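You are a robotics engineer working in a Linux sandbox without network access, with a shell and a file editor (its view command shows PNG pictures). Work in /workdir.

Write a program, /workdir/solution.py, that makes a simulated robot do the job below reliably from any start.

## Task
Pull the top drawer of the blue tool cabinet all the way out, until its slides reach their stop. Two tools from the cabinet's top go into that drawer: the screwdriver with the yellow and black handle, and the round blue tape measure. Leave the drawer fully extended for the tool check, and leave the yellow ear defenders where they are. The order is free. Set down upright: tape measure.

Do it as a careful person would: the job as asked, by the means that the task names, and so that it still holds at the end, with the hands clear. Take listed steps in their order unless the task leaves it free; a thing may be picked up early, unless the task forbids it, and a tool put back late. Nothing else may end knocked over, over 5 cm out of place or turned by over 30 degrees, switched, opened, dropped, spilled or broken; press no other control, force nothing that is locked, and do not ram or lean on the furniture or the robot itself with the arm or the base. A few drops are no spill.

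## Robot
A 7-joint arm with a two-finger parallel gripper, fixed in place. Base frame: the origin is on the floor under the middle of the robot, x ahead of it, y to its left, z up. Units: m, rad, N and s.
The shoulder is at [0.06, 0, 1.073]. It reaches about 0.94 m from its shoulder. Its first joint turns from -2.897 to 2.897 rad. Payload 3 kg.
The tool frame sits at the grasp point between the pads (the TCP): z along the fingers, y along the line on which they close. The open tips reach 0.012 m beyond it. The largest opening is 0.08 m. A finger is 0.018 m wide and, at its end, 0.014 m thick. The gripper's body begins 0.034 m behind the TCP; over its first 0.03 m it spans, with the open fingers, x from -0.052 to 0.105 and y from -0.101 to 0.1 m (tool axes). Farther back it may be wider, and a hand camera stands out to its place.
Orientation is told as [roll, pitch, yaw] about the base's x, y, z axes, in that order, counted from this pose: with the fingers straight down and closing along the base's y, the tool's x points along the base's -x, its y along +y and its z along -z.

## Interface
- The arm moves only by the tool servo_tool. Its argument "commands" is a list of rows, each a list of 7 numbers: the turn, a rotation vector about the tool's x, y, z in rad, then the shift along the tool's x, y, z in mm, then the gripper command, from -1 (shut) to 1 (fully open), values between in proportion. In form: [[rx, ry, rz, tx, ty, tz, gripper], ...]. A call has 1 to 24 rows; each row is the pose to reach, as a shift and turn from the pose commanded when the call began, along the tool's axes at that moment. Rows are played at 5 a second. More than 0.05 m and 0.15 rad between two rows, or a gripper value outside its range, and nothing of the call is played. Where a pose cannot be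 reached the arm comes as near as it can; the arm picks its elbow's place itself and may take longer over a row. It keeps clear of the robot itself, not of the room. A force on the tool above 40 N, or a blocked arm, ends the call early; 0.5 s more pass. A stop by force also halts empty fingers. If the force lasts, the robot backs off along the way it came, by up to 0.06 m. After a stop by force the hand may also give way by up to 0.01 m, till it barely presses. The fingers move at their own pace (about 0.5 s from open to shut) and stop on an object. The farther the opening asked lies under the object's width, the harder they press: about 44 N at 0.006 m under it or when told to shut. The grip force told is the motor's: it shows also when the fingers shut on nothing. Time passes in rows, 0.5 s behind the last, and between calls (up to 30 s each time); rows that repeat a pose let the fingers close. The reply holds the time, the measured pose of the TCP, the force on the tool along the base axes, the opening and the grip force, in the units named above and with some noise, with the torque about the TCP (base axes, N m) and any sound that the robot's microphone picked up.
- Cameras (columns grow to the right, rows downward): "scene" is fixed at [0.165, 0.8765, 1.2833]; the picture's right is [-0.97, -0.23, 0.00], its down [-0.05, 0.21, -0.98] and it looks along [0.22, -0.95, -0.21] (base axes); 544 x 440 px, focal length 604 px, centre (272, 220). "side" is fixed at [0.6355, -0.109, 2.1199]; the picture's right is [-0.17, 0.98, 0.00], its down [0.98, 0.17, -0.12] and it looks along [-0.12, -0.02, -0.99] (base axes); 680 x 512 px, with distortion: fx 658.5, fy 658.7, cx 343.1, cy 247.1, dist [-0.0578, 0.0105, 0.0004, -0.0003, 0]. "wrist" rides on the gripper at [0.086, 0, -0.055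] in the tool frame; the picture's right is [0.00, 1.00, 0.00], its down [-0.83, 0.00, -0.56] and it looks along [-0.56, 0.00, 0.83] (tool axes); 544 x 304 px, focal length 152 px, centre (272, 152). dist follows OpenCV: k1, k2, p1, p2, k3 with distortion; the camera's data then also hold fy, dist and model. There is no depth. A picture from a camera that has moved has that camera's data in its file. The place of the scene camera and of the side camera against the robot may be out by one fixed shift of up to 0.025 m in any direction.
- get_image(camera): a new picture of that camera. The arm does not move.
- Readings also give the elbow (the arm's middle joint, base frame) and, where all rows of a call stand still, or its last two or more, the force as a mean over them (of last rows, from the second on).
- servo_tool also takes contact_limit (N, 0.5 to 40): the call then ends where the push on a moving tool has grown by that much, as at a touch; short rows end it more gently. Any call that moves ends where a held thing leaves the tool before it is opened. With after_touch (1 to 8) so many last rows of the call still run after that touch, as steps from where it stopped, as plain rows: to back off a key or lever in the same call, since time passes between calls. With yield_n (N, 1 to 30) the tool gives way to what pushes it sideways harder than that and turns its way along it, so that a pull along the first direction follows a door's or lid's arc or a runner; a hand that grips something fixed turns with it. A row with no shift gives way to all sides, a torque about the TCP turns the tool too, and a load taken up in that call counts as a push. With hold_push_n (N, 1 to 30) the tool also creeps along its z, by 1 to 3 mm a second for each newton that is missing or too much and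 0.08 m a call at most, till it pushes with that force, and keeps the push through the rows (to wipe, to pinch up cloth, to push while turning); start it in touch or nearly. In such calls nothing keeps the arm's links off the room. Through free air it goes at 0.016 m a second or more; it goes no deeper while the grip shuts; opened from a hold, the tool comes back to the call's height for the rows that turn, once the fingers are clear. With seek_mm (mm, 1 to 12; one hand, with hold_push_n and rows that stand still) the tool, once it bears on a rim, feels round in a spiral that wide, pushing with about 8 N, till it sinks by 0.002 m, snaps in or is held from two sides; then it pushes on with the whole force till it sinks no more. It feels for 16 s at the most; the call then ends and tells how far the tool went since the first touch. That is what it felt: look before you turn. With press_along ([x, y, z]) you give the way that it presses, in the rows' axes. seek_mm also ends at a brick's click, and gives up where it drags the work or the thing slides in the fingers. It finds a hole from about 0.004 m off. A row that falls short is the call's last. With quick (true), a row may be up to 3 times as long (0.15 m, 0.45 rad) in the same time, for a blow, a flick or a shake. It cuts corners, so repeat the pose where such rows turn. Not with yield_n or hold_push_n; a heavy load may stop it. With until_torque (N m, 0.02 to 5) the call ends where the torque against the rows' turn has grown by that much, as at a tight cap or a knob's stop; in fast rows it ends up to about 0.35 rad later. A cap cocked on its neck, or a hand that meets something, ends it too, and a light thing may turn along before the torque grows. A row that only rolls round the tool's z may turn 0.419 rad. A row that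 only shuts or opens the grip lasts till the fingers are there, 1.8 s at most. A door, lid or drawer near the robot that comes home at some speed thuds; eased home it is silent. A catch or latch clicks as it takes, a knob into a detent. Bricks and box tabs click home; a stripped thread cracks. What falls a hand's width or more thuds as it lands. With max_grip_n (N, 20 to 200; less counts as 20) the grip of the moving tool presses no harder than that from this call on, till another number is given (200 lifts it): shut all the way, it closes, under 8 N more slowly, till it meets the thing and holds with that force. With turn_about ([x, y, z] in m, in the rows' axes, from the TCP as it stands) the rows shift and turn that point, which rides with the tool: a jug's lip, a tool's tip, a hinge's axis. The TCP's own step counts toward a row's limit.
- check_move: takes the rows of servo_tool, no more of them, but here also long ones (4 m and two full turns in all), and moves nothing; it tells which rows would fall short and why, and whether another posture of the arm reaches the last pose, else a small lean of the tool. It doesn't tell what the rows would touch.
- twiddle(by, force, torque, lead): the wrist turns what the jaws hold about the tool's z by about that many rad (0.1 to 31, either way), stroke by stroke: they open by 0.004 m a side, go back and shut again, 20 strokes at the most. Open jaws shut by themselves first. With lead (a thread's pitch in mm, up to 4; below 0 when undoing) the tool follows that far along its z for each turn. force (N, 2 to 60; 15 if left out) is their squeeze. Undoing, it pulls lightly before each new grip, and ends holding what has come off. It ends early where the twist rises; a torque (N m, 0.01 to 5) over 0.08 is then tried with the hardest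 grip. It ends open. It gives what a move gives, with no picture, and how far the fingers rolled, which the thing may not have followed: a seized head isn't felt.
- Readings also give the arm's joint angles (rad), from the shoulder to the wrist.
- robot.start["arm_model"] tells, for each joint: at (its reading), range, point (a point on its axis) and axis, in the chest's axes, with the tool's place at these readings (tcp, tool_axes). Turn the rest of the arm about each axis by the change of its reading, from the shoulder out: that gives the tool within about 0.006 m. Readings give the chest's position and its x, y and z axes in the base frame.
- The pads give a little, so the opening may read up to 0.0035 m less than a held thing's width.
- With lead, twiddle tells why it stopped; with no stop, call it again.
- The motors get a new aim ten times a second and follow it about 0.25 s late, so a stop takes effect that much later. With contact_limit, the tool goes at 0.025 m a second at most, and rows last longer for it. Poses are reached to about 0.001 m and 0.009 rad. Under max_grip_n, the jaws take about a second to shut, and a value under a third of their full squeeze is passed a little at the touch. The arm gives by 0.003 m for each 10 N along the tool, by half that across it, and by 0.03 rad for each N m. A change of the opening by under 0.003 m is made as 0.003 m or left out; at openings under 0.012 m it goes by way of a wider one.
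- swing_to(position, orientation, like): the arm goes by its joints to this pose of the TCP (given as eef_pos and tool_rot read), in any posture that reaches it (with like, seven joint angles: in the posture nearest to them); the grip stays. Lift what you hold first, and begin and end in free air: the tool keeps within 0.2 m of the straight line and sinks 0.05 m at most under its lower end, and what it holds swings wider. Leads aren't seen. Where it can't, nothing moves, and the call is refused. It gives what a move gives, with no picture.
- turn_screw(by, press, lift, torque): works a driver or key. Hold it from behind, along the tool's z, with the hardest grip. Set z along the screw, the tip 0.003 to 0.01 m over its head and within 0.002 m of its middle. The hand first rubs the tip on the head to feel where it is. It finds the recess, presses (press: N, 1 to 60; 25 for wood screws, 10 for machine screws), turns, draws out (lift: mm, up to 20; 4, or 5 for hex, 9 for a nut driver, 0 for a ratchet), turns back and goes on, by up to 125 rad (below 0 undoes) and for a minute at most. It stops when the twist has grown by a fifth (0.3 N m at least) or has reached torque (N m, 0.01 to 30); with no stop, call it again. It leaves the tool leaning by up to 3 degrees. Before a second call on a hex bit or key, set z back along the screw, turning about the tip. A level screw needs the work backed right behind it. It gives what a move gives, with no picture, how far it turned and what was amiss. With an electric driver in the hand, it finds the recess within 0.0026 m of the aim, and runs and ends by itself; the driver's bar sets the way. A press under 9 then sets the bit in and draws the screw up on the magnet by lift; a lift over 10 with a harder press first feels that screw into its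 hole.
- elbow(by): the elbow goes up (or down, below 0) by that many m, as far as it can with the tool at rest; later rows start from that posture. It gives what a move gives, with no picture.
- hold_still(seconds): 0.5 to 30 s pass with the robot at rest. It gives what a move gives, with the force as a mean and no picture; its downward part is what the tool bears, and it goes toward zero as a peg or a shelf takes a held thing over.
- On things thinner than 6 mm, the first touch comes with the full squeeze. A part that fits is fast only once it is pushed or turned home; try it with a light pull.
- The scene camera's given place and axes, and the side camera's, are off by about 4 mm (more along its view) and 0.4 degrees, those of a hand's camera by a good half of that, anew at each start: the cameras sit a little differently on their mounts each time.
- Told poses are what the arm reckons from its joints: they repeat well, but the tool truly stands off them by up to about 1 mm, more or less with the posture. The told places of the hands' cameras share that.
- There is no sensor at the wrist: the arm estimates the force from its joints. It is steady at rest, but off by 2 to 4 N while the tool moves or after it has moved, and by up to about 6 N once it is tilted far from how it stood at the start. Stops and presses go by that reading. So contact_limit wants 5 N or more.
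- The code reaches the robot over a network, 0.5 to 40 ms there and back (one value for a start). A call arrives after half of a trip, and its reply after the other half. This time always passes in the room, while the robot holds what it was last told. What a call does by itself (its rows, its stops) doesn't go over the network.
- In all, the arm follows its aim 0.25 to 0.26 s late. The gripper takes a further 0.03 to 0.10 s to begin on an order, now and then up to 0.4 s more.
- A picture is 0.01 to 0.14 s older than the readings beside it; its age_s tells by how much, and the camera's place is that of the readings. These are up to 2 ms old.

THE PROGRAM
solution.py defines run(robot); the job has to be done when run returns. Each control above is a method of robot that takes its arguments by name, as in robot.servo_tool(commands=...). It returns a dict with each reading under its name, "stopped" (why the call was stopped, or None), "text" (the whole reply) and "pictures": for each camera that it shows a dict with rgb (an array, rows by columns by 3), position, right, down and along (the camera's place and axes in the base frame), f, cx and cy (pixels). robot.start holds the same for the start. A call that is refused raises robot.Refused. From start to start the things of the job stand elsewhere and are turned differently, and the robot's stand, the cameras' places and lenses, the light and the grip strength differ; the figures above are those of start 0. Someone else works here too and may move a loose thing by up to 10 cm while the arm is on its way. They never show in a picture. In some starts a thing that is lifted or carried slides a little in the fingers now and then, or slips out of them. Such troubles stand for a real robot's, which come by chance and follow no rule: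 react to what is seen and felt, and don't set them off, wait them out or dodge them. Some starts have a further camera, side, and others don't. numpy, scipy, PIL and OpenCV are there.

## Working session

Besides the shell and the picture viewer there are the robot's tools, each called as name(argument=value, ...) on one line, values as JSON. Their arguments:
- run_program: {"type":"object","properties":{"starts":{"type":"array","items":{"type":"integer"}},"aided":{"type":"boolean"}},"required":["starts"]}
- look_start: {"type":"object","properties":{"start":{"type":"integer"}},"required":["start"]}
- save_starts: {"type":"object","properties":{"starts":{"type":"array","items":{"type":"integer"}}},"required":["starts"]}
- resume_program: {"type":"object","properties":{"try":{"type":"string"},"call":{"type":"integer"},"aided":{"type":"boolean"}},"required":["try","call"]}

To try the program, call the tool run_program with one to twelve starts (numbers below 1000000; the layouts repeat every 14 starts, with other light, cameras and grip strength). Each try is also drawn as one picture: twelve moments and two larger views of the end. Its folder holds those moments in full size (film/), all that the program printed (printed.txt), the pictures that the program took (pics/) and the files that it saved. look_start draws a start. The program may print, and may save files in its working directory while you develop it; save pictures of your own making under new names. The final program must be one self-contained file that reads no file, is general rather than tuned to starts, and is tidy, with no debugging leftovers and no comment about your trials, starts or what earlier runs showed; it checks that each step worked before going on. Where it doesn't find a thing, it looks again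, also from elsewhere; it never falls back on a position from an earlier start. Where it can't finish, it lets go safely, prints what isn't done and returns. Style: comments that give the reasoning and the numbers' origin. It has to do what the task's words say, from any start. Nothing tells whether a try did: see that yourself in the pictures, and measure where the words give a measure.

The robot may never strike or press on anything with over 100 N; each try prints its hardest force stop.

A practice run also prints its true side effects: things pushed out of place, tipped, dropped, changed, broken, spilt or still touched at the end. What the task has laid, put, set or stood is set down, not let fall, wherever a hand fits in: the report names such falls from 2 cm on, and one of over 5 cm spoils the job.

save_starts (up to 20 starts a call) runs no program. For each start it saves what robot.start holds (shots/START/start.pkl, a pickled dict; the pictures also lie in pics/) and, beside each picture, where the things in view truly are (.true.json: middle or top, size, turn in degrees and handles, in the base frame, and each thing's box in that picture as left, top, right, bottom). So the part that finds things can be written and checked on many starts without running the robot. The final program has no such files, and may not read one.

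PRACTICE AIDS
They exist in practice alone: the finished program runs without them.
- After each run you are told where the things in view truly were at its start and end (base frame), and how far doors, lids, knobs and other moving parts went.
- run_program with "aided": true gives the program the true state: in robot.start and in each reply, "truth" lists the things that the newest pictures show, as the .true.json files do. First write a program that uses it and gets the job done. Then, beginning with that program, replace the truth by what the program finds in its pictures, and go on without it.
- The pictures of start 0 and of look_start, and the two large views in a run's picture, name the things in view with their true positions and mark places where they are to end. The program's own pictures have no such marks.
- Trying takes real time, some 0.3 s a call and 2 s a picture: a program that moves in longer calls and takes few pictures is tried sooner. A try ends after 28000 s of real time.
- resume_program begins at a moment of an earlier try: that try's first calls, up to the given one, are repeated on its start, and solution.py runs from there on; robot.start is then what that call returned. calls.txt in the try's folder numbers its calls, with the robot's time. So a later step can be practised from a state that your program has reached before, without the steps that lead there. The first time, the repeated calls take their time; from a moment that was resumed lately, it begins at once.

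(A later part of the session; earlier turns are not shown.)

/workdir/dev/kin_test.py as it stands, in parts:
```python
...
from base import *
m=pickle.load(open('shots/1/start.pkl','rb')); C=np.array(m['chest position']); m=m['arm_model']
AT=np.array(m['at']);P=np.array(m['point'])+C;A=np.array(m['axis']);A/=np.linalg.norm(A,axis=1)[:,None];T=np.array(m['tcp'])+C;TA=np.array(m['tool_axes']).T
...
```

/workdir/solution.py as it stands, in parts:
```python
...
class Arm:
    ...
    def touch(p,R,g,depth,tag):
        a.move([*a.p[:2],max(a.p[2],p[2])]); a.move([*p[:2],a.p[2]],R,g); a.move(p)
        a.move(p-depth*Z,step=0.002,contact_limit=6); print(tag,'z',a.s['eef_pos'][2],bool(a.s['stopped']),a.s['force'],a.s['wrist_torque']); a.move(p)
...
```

View /workdir/pics/z.png

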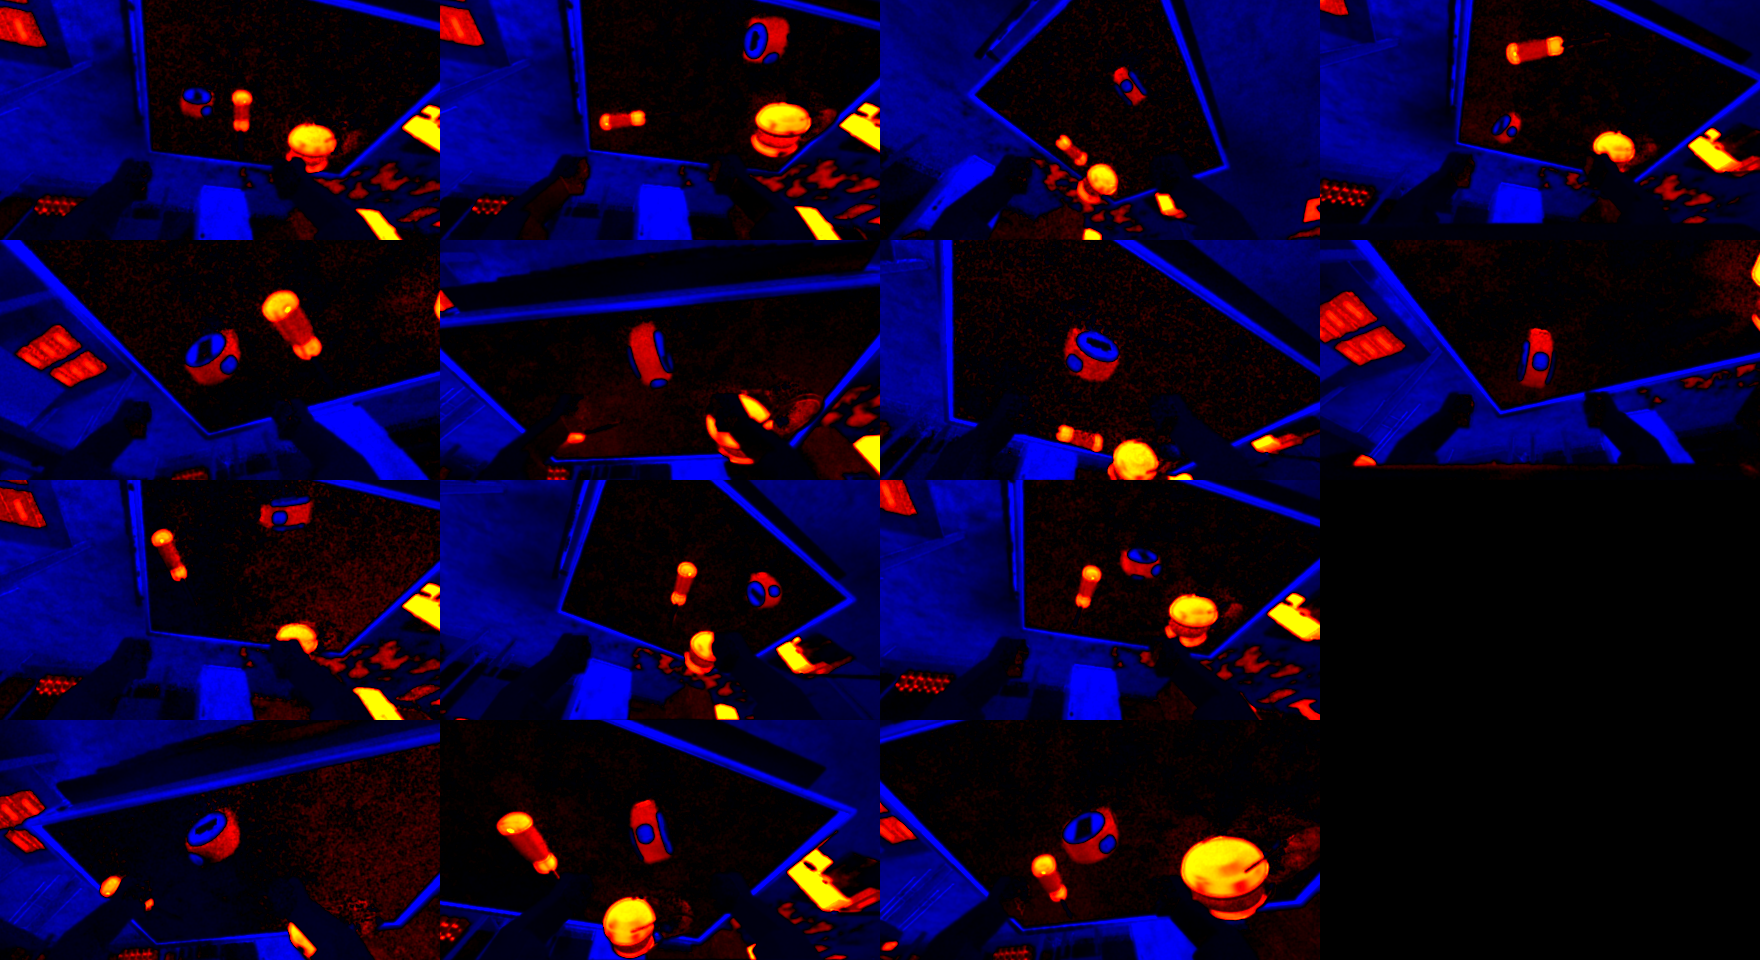

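```bash
mkdir -p /workdir/src; cd /workdir; cat > src/10_head.py <<'E'
"""Pull the top drawer of the blue tool cabinet out to its stop and set the tape
measure (upright) and the yellow screwdriver down in it.

Only the wrist camera is used: it is there at every start and is the best placed.
The cabinet is found by its blue rim, the loose things by fitting small coloured
models to the pictures. Every movement is rehearsed on a model of the arm and of
the cabinet first, and whatever comes near a surface goes slowly and by touch.
All lengths are in metres, all angles in radians.
"""
import itertools
from collections import namedtuple

import cv2
import numpy as np
from scipy.spatial.transform import Rotation

X, Y, Z = np.eye(3)

# The cabinet, measured by touch and by triangulation. Its own frame has the origin
# on the floor under the middle of the front face; u points out of the front, the
# way that the drawer opens, and v along the front.
WIDTH, DEPTH, RIM = 0.680, 0.460, 0.008
MAT_Z, RIM_Z = 0.960, 0.970
# The drawer. Its pull is an L-shaped strip, a flat plate with a lip hanging down.
TRAVEL = 0.375                       # what the slides allow; the stop itself is felt
FLOOR_Z, WALL_Z, FRONT_Z = 0.852, 0.912, 0.931
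INSIDE_V, FRONT_V, FRONT_THICK = 0.300, 0.310, 0.018
PULL_V, PULL_OUT = 0.293, 0.034      # half the pull's length; how far it stands out
LIP_Z, LIP_HEIGHT = 0.916, 0.024     # the lip's middle, and what the jaws read on it

FULL_OPENING = 0.080


class Setback(Exception):
    """A step did not work out; the caller looks again and has another go."""


# ---------------------------------------------------------------- poses (4 x 4)

def pose(position=(0, 0, 0), turn=(0, 0, 0)):
    """Poses from positions and rotation vectors; both may be stacked."""
    position, turn = np.broadcast_arrays(np.asarray(position, float), np.asarray(turn, float))
    result = np.zeros(position.shape[:-1] + (4, 4))
    rotations = Rotation.from_rotvec(turn.reshape(-1, 3).copy()).as_matrix()
    result[..., :3, :3] = rotations.reshape(position.shape[:-1] + (3, 3))
    result[..., :3, 3] = position
    result[..., 3, 3] = 1
    return result


def tool_pose(position, z_axis, x_axis):
    """The pose with the fingers along z_axis and the camera on the side of x_axis."""
    result = pose(position)
    result[:3, :3] = np.column_stack([x_axis, np.cross(z_axis, x_axis), z_axis])
    return result


def shifted(poses, offset):
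    """The same poses, moved by an offset along the base's axes."""
    return poses + pose(offset) - np.eye(4)


def turned(poses, turn):
    """The same poses, turned on the spot about the base's axes."""
    result = pose(turn=turn) @ poses
    result[..., :3, 3] = poses[..., :3, 3]
    return result


def turn_of(rotations):
    return Rotation.from_matrix(rotations.reshape(-1, 3, 3)).as_rotvec().reshape(rotations.shape[:-1])


def difference(start, end):
    """The shift and the turn, along the base's axes, that lead from start to end."""
    return (end[..., :3, 3] - start[..., :3, 3],
            turn_of(end[..., :3, :3] @ np.swapaxes(start[..., :3, :3], -1, -2)))


def between(start, end, share):
    shift, turn = difference(start, end)
    return shifted(turned(start, share * turn), share * shift)


def apply(poses, points):
    """Points (n, 3) carried by each of the poses: (..., n, 3)."""
    return points @ np.swapaxes(poses[..., :3, :3], -1, -2) + poses[..., None, :3, 3]


def length(vectors):
    return np.linalg.norm(vectors, axis=-1)


def lattice(*axes):
    """All combinations of the given values, one row each."""
    return np.stack(np.meshgrid(*axes, indexing="ij"), -1).reshape(-1, len(axes)).astype(float)


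def ramp(values, zero, one):
    return np.clip((values - zero) / (one - zero), 0, 1)


E
cat > src/20_see.py <<'E'
# ---------------------------------------------------------------- pictures

BLUE, BROWN, YELLOW, ODD, DARK, GREY, PALE, ANY = range(8)


def finger_corners(opening, side):
    """Corners of one finger in the tool frame: 14 mm thick at the tip, 27 at the root."""
    return np.array([[x * half, side * (opening / 2 + y * thick), z]
                     for z, half, thick in ((0.0125, 0.009, 0.014), (-0.040, 0.011, 0.027))
                     for x in (-1, 1) for y in (0, 1)])


class View:
    """A wrist picture as evidence per colour class: 1 for, -1 against, 0 not seen."""

    def __init__(self, picture, tool, opening):
        self.origin = np.asarray(picture["position"], float)
        self.axes = np.array([picture["right"], picture["down"], picture["along"]], float)
        self.focal = np.array([picture["f"], picture.get("fy", picture["f"])])
        self.centre = np.array([picture["cx"], picture["cy"]]) - 0.5
        rgb = np.ascontiguousarray(picture["rgb"])
        if "dist" in picture:
            matrix = np.eye(3)
            matrix[:2, :2], matrix[:2, 2] = np.diag(self.focal), self.centre
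            rgb = cv2.undistort(rgb, matrix, np.array(picture["dist"], float))
        self.evidence = 2 * self._classes(rgb) - 1
        self.evidence[..., ANY] = 0
        self.evidence[self._hidden(rgb.shape[:2], tool, opening)] = 0

    @staticmethod
    def _classes(rgb):
        # Logarithms of colour ratios do not depend on the brightness. Counted from the
        # grey mat, log(red / blue) is about 0.2 on the tools' brown-black rubber, over
        # 0.7 on yellow and orange, and under -0.5 on the blue paint and plastic.
        smooth = cv2.GaussianBlur(rgb.astype(np.float32), (0, 0), 0.7) + 6
        red, green, blue = np.moveaxis(np.log(smooth), -1, 0)
        warm, greenish, light = red - blue, green - (red + blue) / 2, smooth.mean(-1)
        mat = (abs(warm) < 0.2) & (abs(greenish) < 0.08) & (light < 110)
        level = np.median(light)
        if mat.any():
            warm, greenish = warm - np.median(warm[mat]), greenish - np.median(greenish[mat])
            level = np.median(light[mat])
        around = cv2.medianBlur(np.clip(light, 1, 255).astype(np.uint8), 15)
        strong = ramp(warm, 0.40, 0.65)
        not_green = ramp(greenish, 0.13, 0.07)
        classes = np.zeros(warm.shape + (ANY + 1,), np.float32)
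        classes[..., BLUE] = ramp(-warm, 0.10, 0.40) * ramp(-warm / 2 - greenish, 0.0, 0.12)
        classes[..., BROWN] = ramp(warm, 0.05, 0.14) * (1 - strong)
        # Red exceeds green by about a fifth on yellow and by over half on orange.
        classes[..., YELLOW] = strong * ramp(red - green, 0.42, 0.30)
        classes[..., ODD] = ramp(abs(np.log(light / around)), 0.10, 0.35)
        classes[..., DARK] = ramp(light / level, 0.85, 0.55)
        classes[..., GREY] = ramp(abs(warm), 0.22, 0.10) * not_green
        classes[..., PALE] = ramp(light / level, 1.2, 1.7) * ramp(abs(warm), 0.30, 0.15)
        return classes

    def _hidden(self, size, tool, opening):
        """The pixels behind the fingers and the gripper's body, and the border."""
        hidden = np.ones(size, np.uint8)
        hidden[1:-1, 1:-1] = 0
        body = lattice([-0.03, 0.03], [-0.1, 0.1], [-0.036, -0.05])
        for corners in (finger_corners(opening, -1), finger_corners(opening, 1), body):
            pixels = self.project(apply(tool, corners))[0]
            cv2.fillConvexPoly(hidden, cv2.convexHull(pixels.round().astype(np.int32)), 1)
        return cv2.dilate(hidden, np.ones((3, 3), np.uint8)) > 0

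    def project(self, points):
        local = (points - self.origin) @ self.axes.T
        depth = local[..., 2]
        return local[..., :2] / np.maximum(depth, 1e-3)[..., None] * self.focal + self.centre, depth

    def read(self, points, colour):
        """The evidence for a colour (one, or one per point) where the points appear."""
        pixels, depth = self.project(points)
        rows, columns, _ = self.evidence.shape
        x = np.clip(pixels[..., 0], 0, columns - 1.001)
        y = np.clip(pixels[..., 1], 0, rows - 1.001)
        i, j = y.astype(int), x.astype(int)
        y, x, seen = y - i, x - j, self.evidence
        upper = seen[i, j, colour] * (1 - x) + seen[i, j + 1, colour] * x
        lower = seen[i + 1, j, colour] * (1 - x) + seen[i + 1, j + 1, colour] * x
        return (upper * (1 - y) + lower * y) * (depth > 0.01)


# ---------------------------------------------------------------- the loose things

Surface = namedtuple("Surface", "points normals colours")


class Shape:
    """A thing as coloured surface points, coarse for searching and fine for fitting.

    solid(x, y, z) gives the distance to the surface (below 0 inside) and the colour;
    rests lists how the thing can lie, as poses over a floor at height 0.
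    """

    def __init__(self, name, solid, low, high, spacing, rests):
        self.name, self.rests = name, np.array(rests)
        self.fine, self.coarse = (self._sample(solid, low, high, s) for s in (spacing, 2.4 * spacing))

    @staticmethod
    def _sample(solid, low, high, spacing):
        # A lattice set askew spreads the points evenly over flat faces and their edges.
        middle, reach = np.add(low, high) / 2, length(np.subtract(high, low)) / 2
        grid = apply(pose(middle, (0.4, 0.7, 0.2)), lattice(*[np.arange(-reach, reach, spacing)] * 3))
        grid = grid[abs(solid(*grid.T)[0]) < spacing / 2]
        slope = np.stack([solid(*(grid + d).T)[0] - solid(*(grid - d).T)[0] for d in 3e-4 * np.eye(3)], -1)
        normals = slope / np.maximum(length(slope), 1e-9)[:, None]
        points = grid - solid(*grid.T)[0][:, None] * normals
        return Surface(points, normals, solid(*points.T)[1])


def tape_solid(x, y, z):
    """A D-shaped case with a blue disc on each face and a blue lock button on top.

    The origin is the discs' centre. A belt clip covers part of one disc and a
    label part of the other.
    """
    radius = np.hypot(x, z)
    outline = np.where(z > 0, radius - 0.034, np.maximum(abs(x) - 0.034, -z - 0.0335))
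    case = np.maximum(outline, abs(y) - 0.016)
    button = np.sqrt((x - 0.0165) ** 2 + y ** 2 + (z - 0.0235) ** 2) - 0.0105
    disc = (radius < 0.026) & (abs(y) > 0.012)
    covered = np.where(y > 0, abs(x) < 0.011, (abs(x) < 0.020) & (abs(z) < 0.012))
    colour = np.select([disc & covered, disc | (button < case)], [ANY, BLUE], BROWN)
    return np.minimum(case, button), colour


def screwdriver_solid(x, y, z):
    """Yellow butt, dark grip, yellow collar, steel shaft; the origin is mid-grip."""
    radius = np.interp(x, [-0.047, -0.040, -0.030, 0.0, 0.020, 0.032, 0.045, 0.058],
                       [0.008, 0.014, 0.0165, 0.0165, 0.0145, 0.012, 0.013, 0.011])
    handle = np.maximum(np.hypot(y, z) - radius, abs(x - 0.0055) - 0.0525)
    shaft = np.maximum(np.hypot(y, z) - 0.003, abs(x - 0.11) - 0.057)
    return np.minimum(handle, shaft), np.select([x > 0.059, abs(x) < 0.0315], [ODD, BROWN], YELLOW)


def defenders_solid(x, y, z):
    """Two yellow cups, cushion to cushion, and the dark headband lying beside them."""
    cups = (np.sqrt(((abs(x) - 0.026) / 0.037) ** 2 + (y / 0.050) ** 2 + (z / 0.041) ** 2) - 1) * 0.04
    band = np.maximum.reduce([abs(np.hypot(x, y - 0.088) - 0.050) - 0.006, abs(z + 0.022) - 0.018, 0.07 - y])
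    return np.minimum(cups, band), np.select([band < cups, abs(x) > 0.027], [DARK, YELLOW], ANY)


# The tape measure's first rest is upright; after a fall it may lie on a face or an end.
TAPE = Shape("tape measure", tape_solid, (-0.04, -0.02, -0.04), (0.04, 0.02, 0.04), 0.003,
             [pose(0.0335 * Z)] + [pose(height * Z, sign * np.pi / 2 * axis)
                                   for height, axis in ((0.0165, X), (0.034, Y)) for sign in (1, -1)])
SCREWDRIVER = Shape("screwdriver", screwdriver_solid, (-0.05, -0.02, -0.02), (0.17, 0.02, 0.02), 0.0028,
                    [pose(0.0155 * Z)])
DEFENDERS = Shape("ear defenders", defenders_solid, (-0.07, -0.06, -0.05), (0.07, 0.15, 0.05), 0.007,
                  [pose(0.041 * Z)])

Sighting = namedtuple("Sighting", "pose match")


def agreement(surface, poses, views):
    """Per view and pose: the evidence summed over the thing's image, and that image's size."""
    points = apply(poses, surface.points)
    normals = surface.normals @ np.swapaxes(poses[..., :3, :3], -1, -2)
    sums, sizes = [], []
    for view in views:
        rays = view.origin - points
        area = np.maximum((normals * rays).sum(-1), 0) / length(rays) ** 3 * (surface.colours != ANY)
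        sums.append((area * view.read(points, surface.colours)).sum(-1))
        sizes.append(area.sum(-1))
    return np.array(sums), np.array(sizes)


def fit(shape, start, views, shifts=(X, Y), turns=(Z,), step=0.005):
    """Climb from a first guess to the pose that covers the most agreeing pixels.

    The match runs from -1 to 1; what is out of view counts as 0. A turn of 1 rad
    is weighed like a shift of 0.04 m, about the size of the things.
    """
    scale = agreement(shape.fine, start, views)[1][:, None]
    moves = lattice(*[(0, -1, 1)] * (len(shifts) + len(turns)))
    shift, turn = moves[:, :len(shifts)] @ np.array(shifts), moves[:, len(shifts):] @ np.array(turns)
    best = start
    for _ in range(40):
        poses = shifted(turned(best, turn * step / 0.04), shift * step)
        sums, sizes = agreement(shape.fine, poses, views)
        index = np.argmax((sums / scale).sum(0))
        best, match = poses[index], (sums / sizes)[:, index].mean()
        if index == 0:
            step /= 2
            if step < 0.0003:
                break
    return Sighting(best, match)


def search(shape, spots, views):
    """The best fit of a thing that rests on one of the spots (points on a floor)."""
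    guesses = []
    for rest in shape.rests:
        # Only spots that show some colour at the thing's height are worth trying.
        probes = (spots + rest[:3, 3])[:, None] + 0.012 * np.vstack([np.eye(3), -np.eye(3)])
        colours = set(shape.coarse.colours) & {BLUE, BROWN, YELLOW}
        coloured = sum(np.max([view.read(probes, c) for c in colours], 0).mean(-1) for view in views)
        likely = spots[np.argsort(-coloured)[:120]]
        yaws = np.arange(0, 2 * np.pi, np.pi / 8)[:, None] * Z
        poses = (pose(likely[:, None], yaws) @ rest).reshape(-1, 4, 4)
        sums, sizes = agreement(shape.coarse, poses, views)
        scores = (sums / sizes).mean(0)
        for _ in range(3):
            index = np.argmax(scores)
            guesses.append((scores[index], poses[index]))
            shift, turn = difference(poses[index], poses)
            scores[(length(shift) < 0.03) & (length(turn) < 0.8)] = -1
    guesses.sort(key=lambda guess: -guess[0])
    return max((fit(shape, start, views) for _, start in guesses[:6]), key=lambda found: found.match)


# ---------------------------------------------------------------- the cabinet

def guess_cabinet(views, robot_at):
    """Coarse search of a top view for a grey rectangle with a blue outline."""
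    cell, axis = 0.01, np.arange(-1.5, 1.5, 0.01)
    ground = lattice(axis, axis, [RIM_Z]).reshape(len(axis), len(axis), 3)
    blue, grey = (np.clip(sum(view.read(ground, c) for view in views), -1, 1).astype(np.float32)
                  for c in (BLUE, GREY))
    # The rim is narrower than a cell and the yaw is tried in steps, so the blue is widened.
    blue = np.maximum(cv2.dilate(blue, np.ones((3, 3), np.uint8)), -0.3)
    offsets = lattice(*[np.arange(-42, 43) * cell] * 2, [0])
    best = (-np.inf, None)
    for yaw in np.arange(0, np.pi, np.pi / 45):
        u, v, _ = abs(apply(pose(turn=-yaw * Z), offsets)).T
        edge = np.maximum(u - DEPTH / 2, v - WIDTH / 2).reshape(85, 85)
        score = sum(cv2.filter2D(image, -1, (mask / mask.sum()).astype(np.float32))
                    for image, mask in ((blue, abs(edge + RIM / 2) < cell / 2), (grey, edge < -0.02)))
        index = np.unravel_index(np.argmax(score), score.shape)
        if score[index] > best[0]:
            best = (score[index], pose(ground[index] * (1, 1, 0), yaw * Z))
    # Of the two long sides, the front is the one with the pale pull; the robot's side
    # of the cabinet decides where the pictures do not.
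    frames = [best[1] @ pose(turn=flip * Z) @ pose(DEPTH / 2 * X) for flip in (0, np.pi)]
    pull = lattice([PULL_OUT / 2], np.linspace(-0.25, 0.25, 21), [FRONT_Z])
    return max(frames, key=lambda frame: np.sign((robot_at - best[1][:3, 3]) @ frame[:3, 0]) / 2
               + np.mean([view.read(apply(frame, pull), PALE) for view in views]))


def fit_cabinet(frame, views):
    """Fit the frame to the rim's inner edge. Also gives the share of each side that was seen."""
    middle = np.array([-DEPTH / 2, 0, 0])
    sides = [(X, DEPTH / 2, WIDTH / 2), (-X, DEPTH / 2, WIDTH / 2), (Y, WIDTH / 2, DEPTH / 2), (-Y, WIDTH / 2, DEPTH / 2)]
    for reach in (0.035, 0.02, 0.01, 0.006):
        offsets = np.arange(-reach - 0.005, reach + 0.0055, 0.001)
        rows, seen = [], np.zeros((4, 40), bool)
        for view, (number, (outward, distance, half)) in itertools.product(views, enumerate(sides)):
            line = (middle + (distance - RIM) * outward
                    + np.linspace(0.02 - half, half - 0.02, 40)[:, None] * np.cross(Z, outward))
            # From inside the blue reaches down to the mat; from outside the rim's top hides that.
            eye = apply(np.linalg.inv(frame), view.origin[None])[0]
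            line[:, 2] = RIM_Z if (eye - line[0]) @ outward > 0 else MAT_Z
            points = apply(frame, line[:, None] + offsets[:, None] * outward)
            blue, grey = view.read(points, BLUE), view.read(points, GREY)
            windows = np.lib.stride_tricks.sliding_window_view
            rise = windows(blue, 11, axis=1) @ np.r_[-np.ones(5), 0, np.ones(5)] / 10
            rise = rise * (windows(grey, 11, axis=1)[..., 0] > 0)
            good = rise.max(1) > 0.5
            seen[number] |= good
            lever = np.cross(Z, line - middle) @ outward
            equations = np.column_stack([np.tile(outward[:2], (40, 1)), lever, offsets[5 + rise.argmax(1)]])
            rows.append((equations / length(line - eye)[:, None])[good])
        rows = np.vstack(rows)
        weights, step = np.ones(len(rows)), np.zeros(3)
        for _ in range(6):
            # Outliers (things in front of the rim) lose their weight; what is not seen stays put.
            a = rows[:, :3] * weights[:, None]
            step = np.linalg.solve(a.T @ rows[:, :3] + np.diag([0.1, 0.1, 0.01]), a.T @ rows[:, 3])
            weights = 1 / (1 + ((rows[:, :3] @ step - rows[:, 3]) / 0.005) ** 2)
        frame = frame @ pose(middle + (step[0], step[1], 0), step[2] * Z) @ pose(-middle)
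    return frame, seen.mean(1)


def drawer_extension(frame, views):
    """How far the drawer is out: where its blue front ends and its pale pull begins."""
    places = np.arange(-0.03, TRAVEL + 0.06, 0.001)
    points = apply(frame, lattice(places, np.linspace(-0.27, 0.27, 28), [FRONT_Z - 0.002]))
    blue, pale = (sum(view.read(points, c) for view in views).reshape(len(places), -1).mean(1)
                  for c in (BLUE, PALE))
    edge = [blue[i - 6:i].mean() - blue[i:i + 6].mean() + pale[i + 4:i + 28].mean() / 2
            for i in range(10, len(places) - 28)]
    return places[10 + np.argmax(edge)] - 0.0005


E
cat > dev/ev.py <<'E'
import sys,glob,pickle,time,json
sys.path.insert(0,'/workdir/dev')
import numpy as np
G={}
exec(''.join(open(f).read() for f in sorted(glob.glob('/workdir/src/[12]*.py'))),G); globals().update(G)
def view_of(c,opening=0.08):
    ax=np.array([c['right'],c['down'],c['along']]); y=ax[0]; A=np.array([[0,1,0],[-0.827,0,-0.5623],[-0.5623,0,0.827]])
    R=ax.T@A; U,_,V=np.linalg.svd(R); R=U@V; T=np.eye(4); T[:3,:3]=R; T[:3,3]=c['position']-R@[0.085,0,-0.055]
    return View(c,T,opening)
def true_frame(D):
    u=np.array(D['axis']);u/=np.linalg.norm(u);h=np.array(D['handles'][0])-u*(0.032+D['now']);h[2]=0
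    return pose(h,np.arctan2(u[1],u[0])*Z)
def err(F,T):
    d=np.linalg.inv(T)@F; return np.r_[d[:2,3]*1000,np.degrees(np.arctan2(d[1,0],d[0,0]))].round(1)
def spots_of(F,drawer=False):
    s=lattice(np.arange(-DEPTH+0.02,-0.015,0.01),np.arange(-0.32,0.325,0.01),[MAT_Z])
    if drawer: s=np.vstack([s,lattice(np.arange(0,0.345,0.01),np.arange(-0.28,0.285,0.01),[FLOOR_Z])])
    return apply(F,s)
E
cat > dev/t1.py <<'E'
from ev import *
for i in range(20):
    s=pickle.load(open(f'/workdir/shots/{i}/start.pkl','rb')); D=[t for t in json.load(open(f'/workdir/shots/{i}/pics/000_scene.true.json'))['things'] if 'top tool' in t['name']][0]
    t0=time.time(); v=[view_of(s['pictures']['wrist'])]; F=guess_cabinet(v,np.array([0.06,0,0])); F2,seen=fit_cabinet(F,v); T=true_frame(D)
    print(i,err(F,T),err(F2,T),seen.round(2),round(drawer_extension(F2,v),4),round(time.time()-t0,1))
for st in (0,2,3,4,5,6,7):
    L=pickle.load(open(f'/workdir/runs/004_start{st}/log.pkl','rb')); tr={t['name']:t for t in L[1][3]['truth']}; T=true_frame(tr['top tool cabinet drawer'])
    V=[view_of(l[2]) for l in L[:8]]; F,seen=fit_cabinet(guess_cabinet(V[:2],np.array([0.06,0,0])),V[:2]); F3,_=fit_cabinet(F,V[:6])
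    print(st,err(F,T),err(F3,T),seen.round(2),round(drawer_extension(F,V[:2]),4),round(drawer_extension(F,V[6:8]),4))
    for sh,n,vs in ((TAPE,'tape measure',V[2:4]),(SCREWDRIVER,'flat screwdriver',V[4:6]),(DEFENDERS,'ear defenders',V[:2])):
        t0=time.time(); f=search(sh,spots_of(F,1),V[:2]); t1=time.time()-t0; g=fit(sh,f.pose,vs)
        if n in tr:
            t=tr[n]; P=pose(t['handles'][0] if sh is SCREWDRIVER else t['centre'],np.radians(t['yaw'])*Z)
            print('   ',n,err(f.pose,P),round(f.match,2),round(f.pose[2,2],2),'|',err(g.pose,P),round(g.match,2),round(t1,1))
        else: print('   ',n,err(f.pose,T),round(f.match,2))
E
cd dev; python3 t1.py
```

```text
0 [-0.4  7.5  1. ] [-6.5 -1.3 -0.2] [0.72 0.08 1.   0.5 ] 0.0015 0.3
1 [-0. -0.  0.] [-7.3  3.8  0.1] [0.68 0.2  0.2  0.32] 0.0035 0.3
2 [ 6.  15.3  1. ] [-3.7  1.9  0.1] [0.68 0.3  1.   0.3 ] -0.0005 0.3
3 [10.2 11.1  1. ] [ 0.2 -2.2  0.1] [0.68 0.38 1.   0.3 ] 0.0005 0.3
4 [ 9.4  4.  -4. ] [-1.2 23.2  0.1] [0.75 0.   0.   0.88] 0.0015 0.3
5 [  9.4 -16.   -4. ] [-12.9   3.3   0.6] [0.28 0.   0.28 0.78] 0.0055 0.3
6 [10. -0.  0.] [ 0.5 -1.1  0.2] [0.8  0.52 1.   1.  ] 0.0015 0.3
7 [10. -0.  0.] [2.6 1.9 0.4] [0.92 0.57 1.   0.42] 0.0015 0.3
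8 [ 9.4 -6.  -4. ] [-6.3  1.7  0.4] [0.6  0.28 0.3  0.62] 0.0025 0.3
9 [10. -0.  0.] [-0.5  7.8  1. ] [0.88 0.38 0.18 0.5 ] 0.0005 0.3
10 [ 9.4 -6.  -4. ] [-4.   1.4 -0.2] [0.5  0.08 0.12 0.5 ] 0.0025 0.3
11 [18.   3.3  1. ] [-2.3 -5.7 -0.4] [0.57 0.25 0.98 0.02] 0.0005 0.3
12 [-0.1 28.   2. ] [-1.7 -0.9  0. ] [0.98 0.6  0.98 0.  ] 0.0095 0.3
13 [-0.6  4.  -4. ] [-6.3 -1.2 -0.1] [0.92 0.38 1.   0.05] 0.0025 0.3
14 [27.9 -6.6  1. ] [  5.1 -15.2  -0.2] [0.55 0.   0.95 0.  ] 0.0005 0.3
15 [-0. -0.  0.] [-6.7 -1.6  0.1] [0.65 0.65 0.62 0.85] 0.0025 0.3
16 [20.8  0.5  1. ] [  0.2 -10.2  -0.7] [0.57 0.32 0.98 0.22] -0.0015 0.3
17 [16.5 34.2  5. ] [ 1.9 32.5  3. ] [0.22 0.   0.15 0.  ] -0.0055 0.3
18 [-0. 10.  0.] [-5.8  1.3 -0.1] [0.62 0.38 0.95 0.  ] -0.0005 0.3
19 [ 9.4 36.   4. ] [-5.7 -5.  -0. ] [0.65 0.1  0.95 0.45] 0.0015 0.3
0 [-3.9 -0.6  0. ] [-4.   0.4  0.2] [0.95 0.85 1.   1.  ] 0.0115 0.3785
    tape measure [ 356.3 -179.8  -10.5] 0.34 0.0 | [ 362.4 -170.4   -1.6] 0.17 1.5
    flat screwdriver [ 2.6  0.2 -0.7] 0.72 1.0 | [ 2.  -1.2 -0.2] 0.79 0.4
    ear defenders [ -1.5 -48.6   0.6] 0.61 1.0 | [ -1.5 -48.6   0.6] 0.61 0.3
2 [-2.4  0.5 -0.2] [-1.8  0.2 -0.1] [0.95 0.98 1.   1.  ] 0.0095 0.3755
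    tape measure [276.2 110.3  40.5] 0.51 0.0 | [366.2 111.4  -5.7] 0.09 1.4
    flat screwdriver [-3.7  1.2  1.6] 0.81 1.0 | [-1.6  1.3  2. ] 0.83 0.4
    ear defenders [ -3.9 -53.1   1.6] 0.66 1.0 | [ -3.9 -53.1   1.6] 0.66 0.3
3 [-0.7 -2.6 -0.2] [ 0.5 -2.8 -0.2] [0.95 0.72 0.9  0.92] 0.0165 0.3775
    tape measure [ 0.7 -1.8  0.7] 0.31 1.0 | [ 1.7 -1.   0.7] 0.49 1.6
    flat screwdriver [ 0.6 -0.5 -4.2] 0.8 1.0 | [ 1.  -0.1 -2.9] 0.84 0.4
    ear defenders [-383.5  -97.7 -161.5] 0.51
4 [-8.4 -3.7 -0. ] [-8.7 -4.8 -0.1] [0.92 0.02 0.95 0.  ] 0.0085 0.3755
    tape measure [167.4 110.7 123. ] 0.22 0.0 | [165.7 104.8 123. ] -0.08 1.3
    flat screwdriver [-0.8 -3.7 -0.2] 0.74 1.0 | [-3.1  0.   1.6] 0.74 0.4
    ear defenders [ -9.6 -57.9  -0.6] 0.46 1.0 | [ -9.6 -57.9  -0.6] 0.46 0.3
5 [-3.9 -1.  -0.1] [-3.6 -0.9 -0.1] [0.98 0.68 1.   1.  ] 0.0095 0.3705
    tape measure [3.1 1.7 2.3] 0.45 1.0 | [1.2 3.  0.9] 0.39 1.4
    flat screwdriver [ 0.8 -0.1 -0. ] 0.66 1.0 | [ 1.5 -0.1 -1.4] 0.56 0.4
    ear defenders [-392.2  -99.2 -160.3] 0.51
6 [-1.5 -0.4 -0.1] [-1.8  0.9  0.1] [0.9  0.82 0.92 1.  ] 0.0115 0.3765
    tape measure [-327.3  114.7  178.9] 0.52 0.0 | [-333.4  124.2  166.4] 0.01 1.5
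    flat screwdriver [-1.7 -1.4 -0.6] 0.77 1.0 | [-0.3 -0.7 -1.1] 0.8 0.4
    ear defenders [-350.1  -98.2 -161.5] 0.46
7 [0.2 7.1 0.3] [0.3 5.7 0.3] [0.9  1.   0.98 1.  ] 0.0115 0.3735
    tape measure [ 188.  -229.5  -77.4] 0.39 0.0 | [ 236.3 -277.4  -67.8] -0.01 1.4
    flat screwdriver [-0.2 -4.5  0.2] 0.75 1.0 | [-0.6 -3.2 -0.2] 0.82 0.4
    ear defenders [ -7.9 -52.5   2.4] 0.6 1.0 | [ -7.9 -52.5   2.4] 0.6 0.3
```

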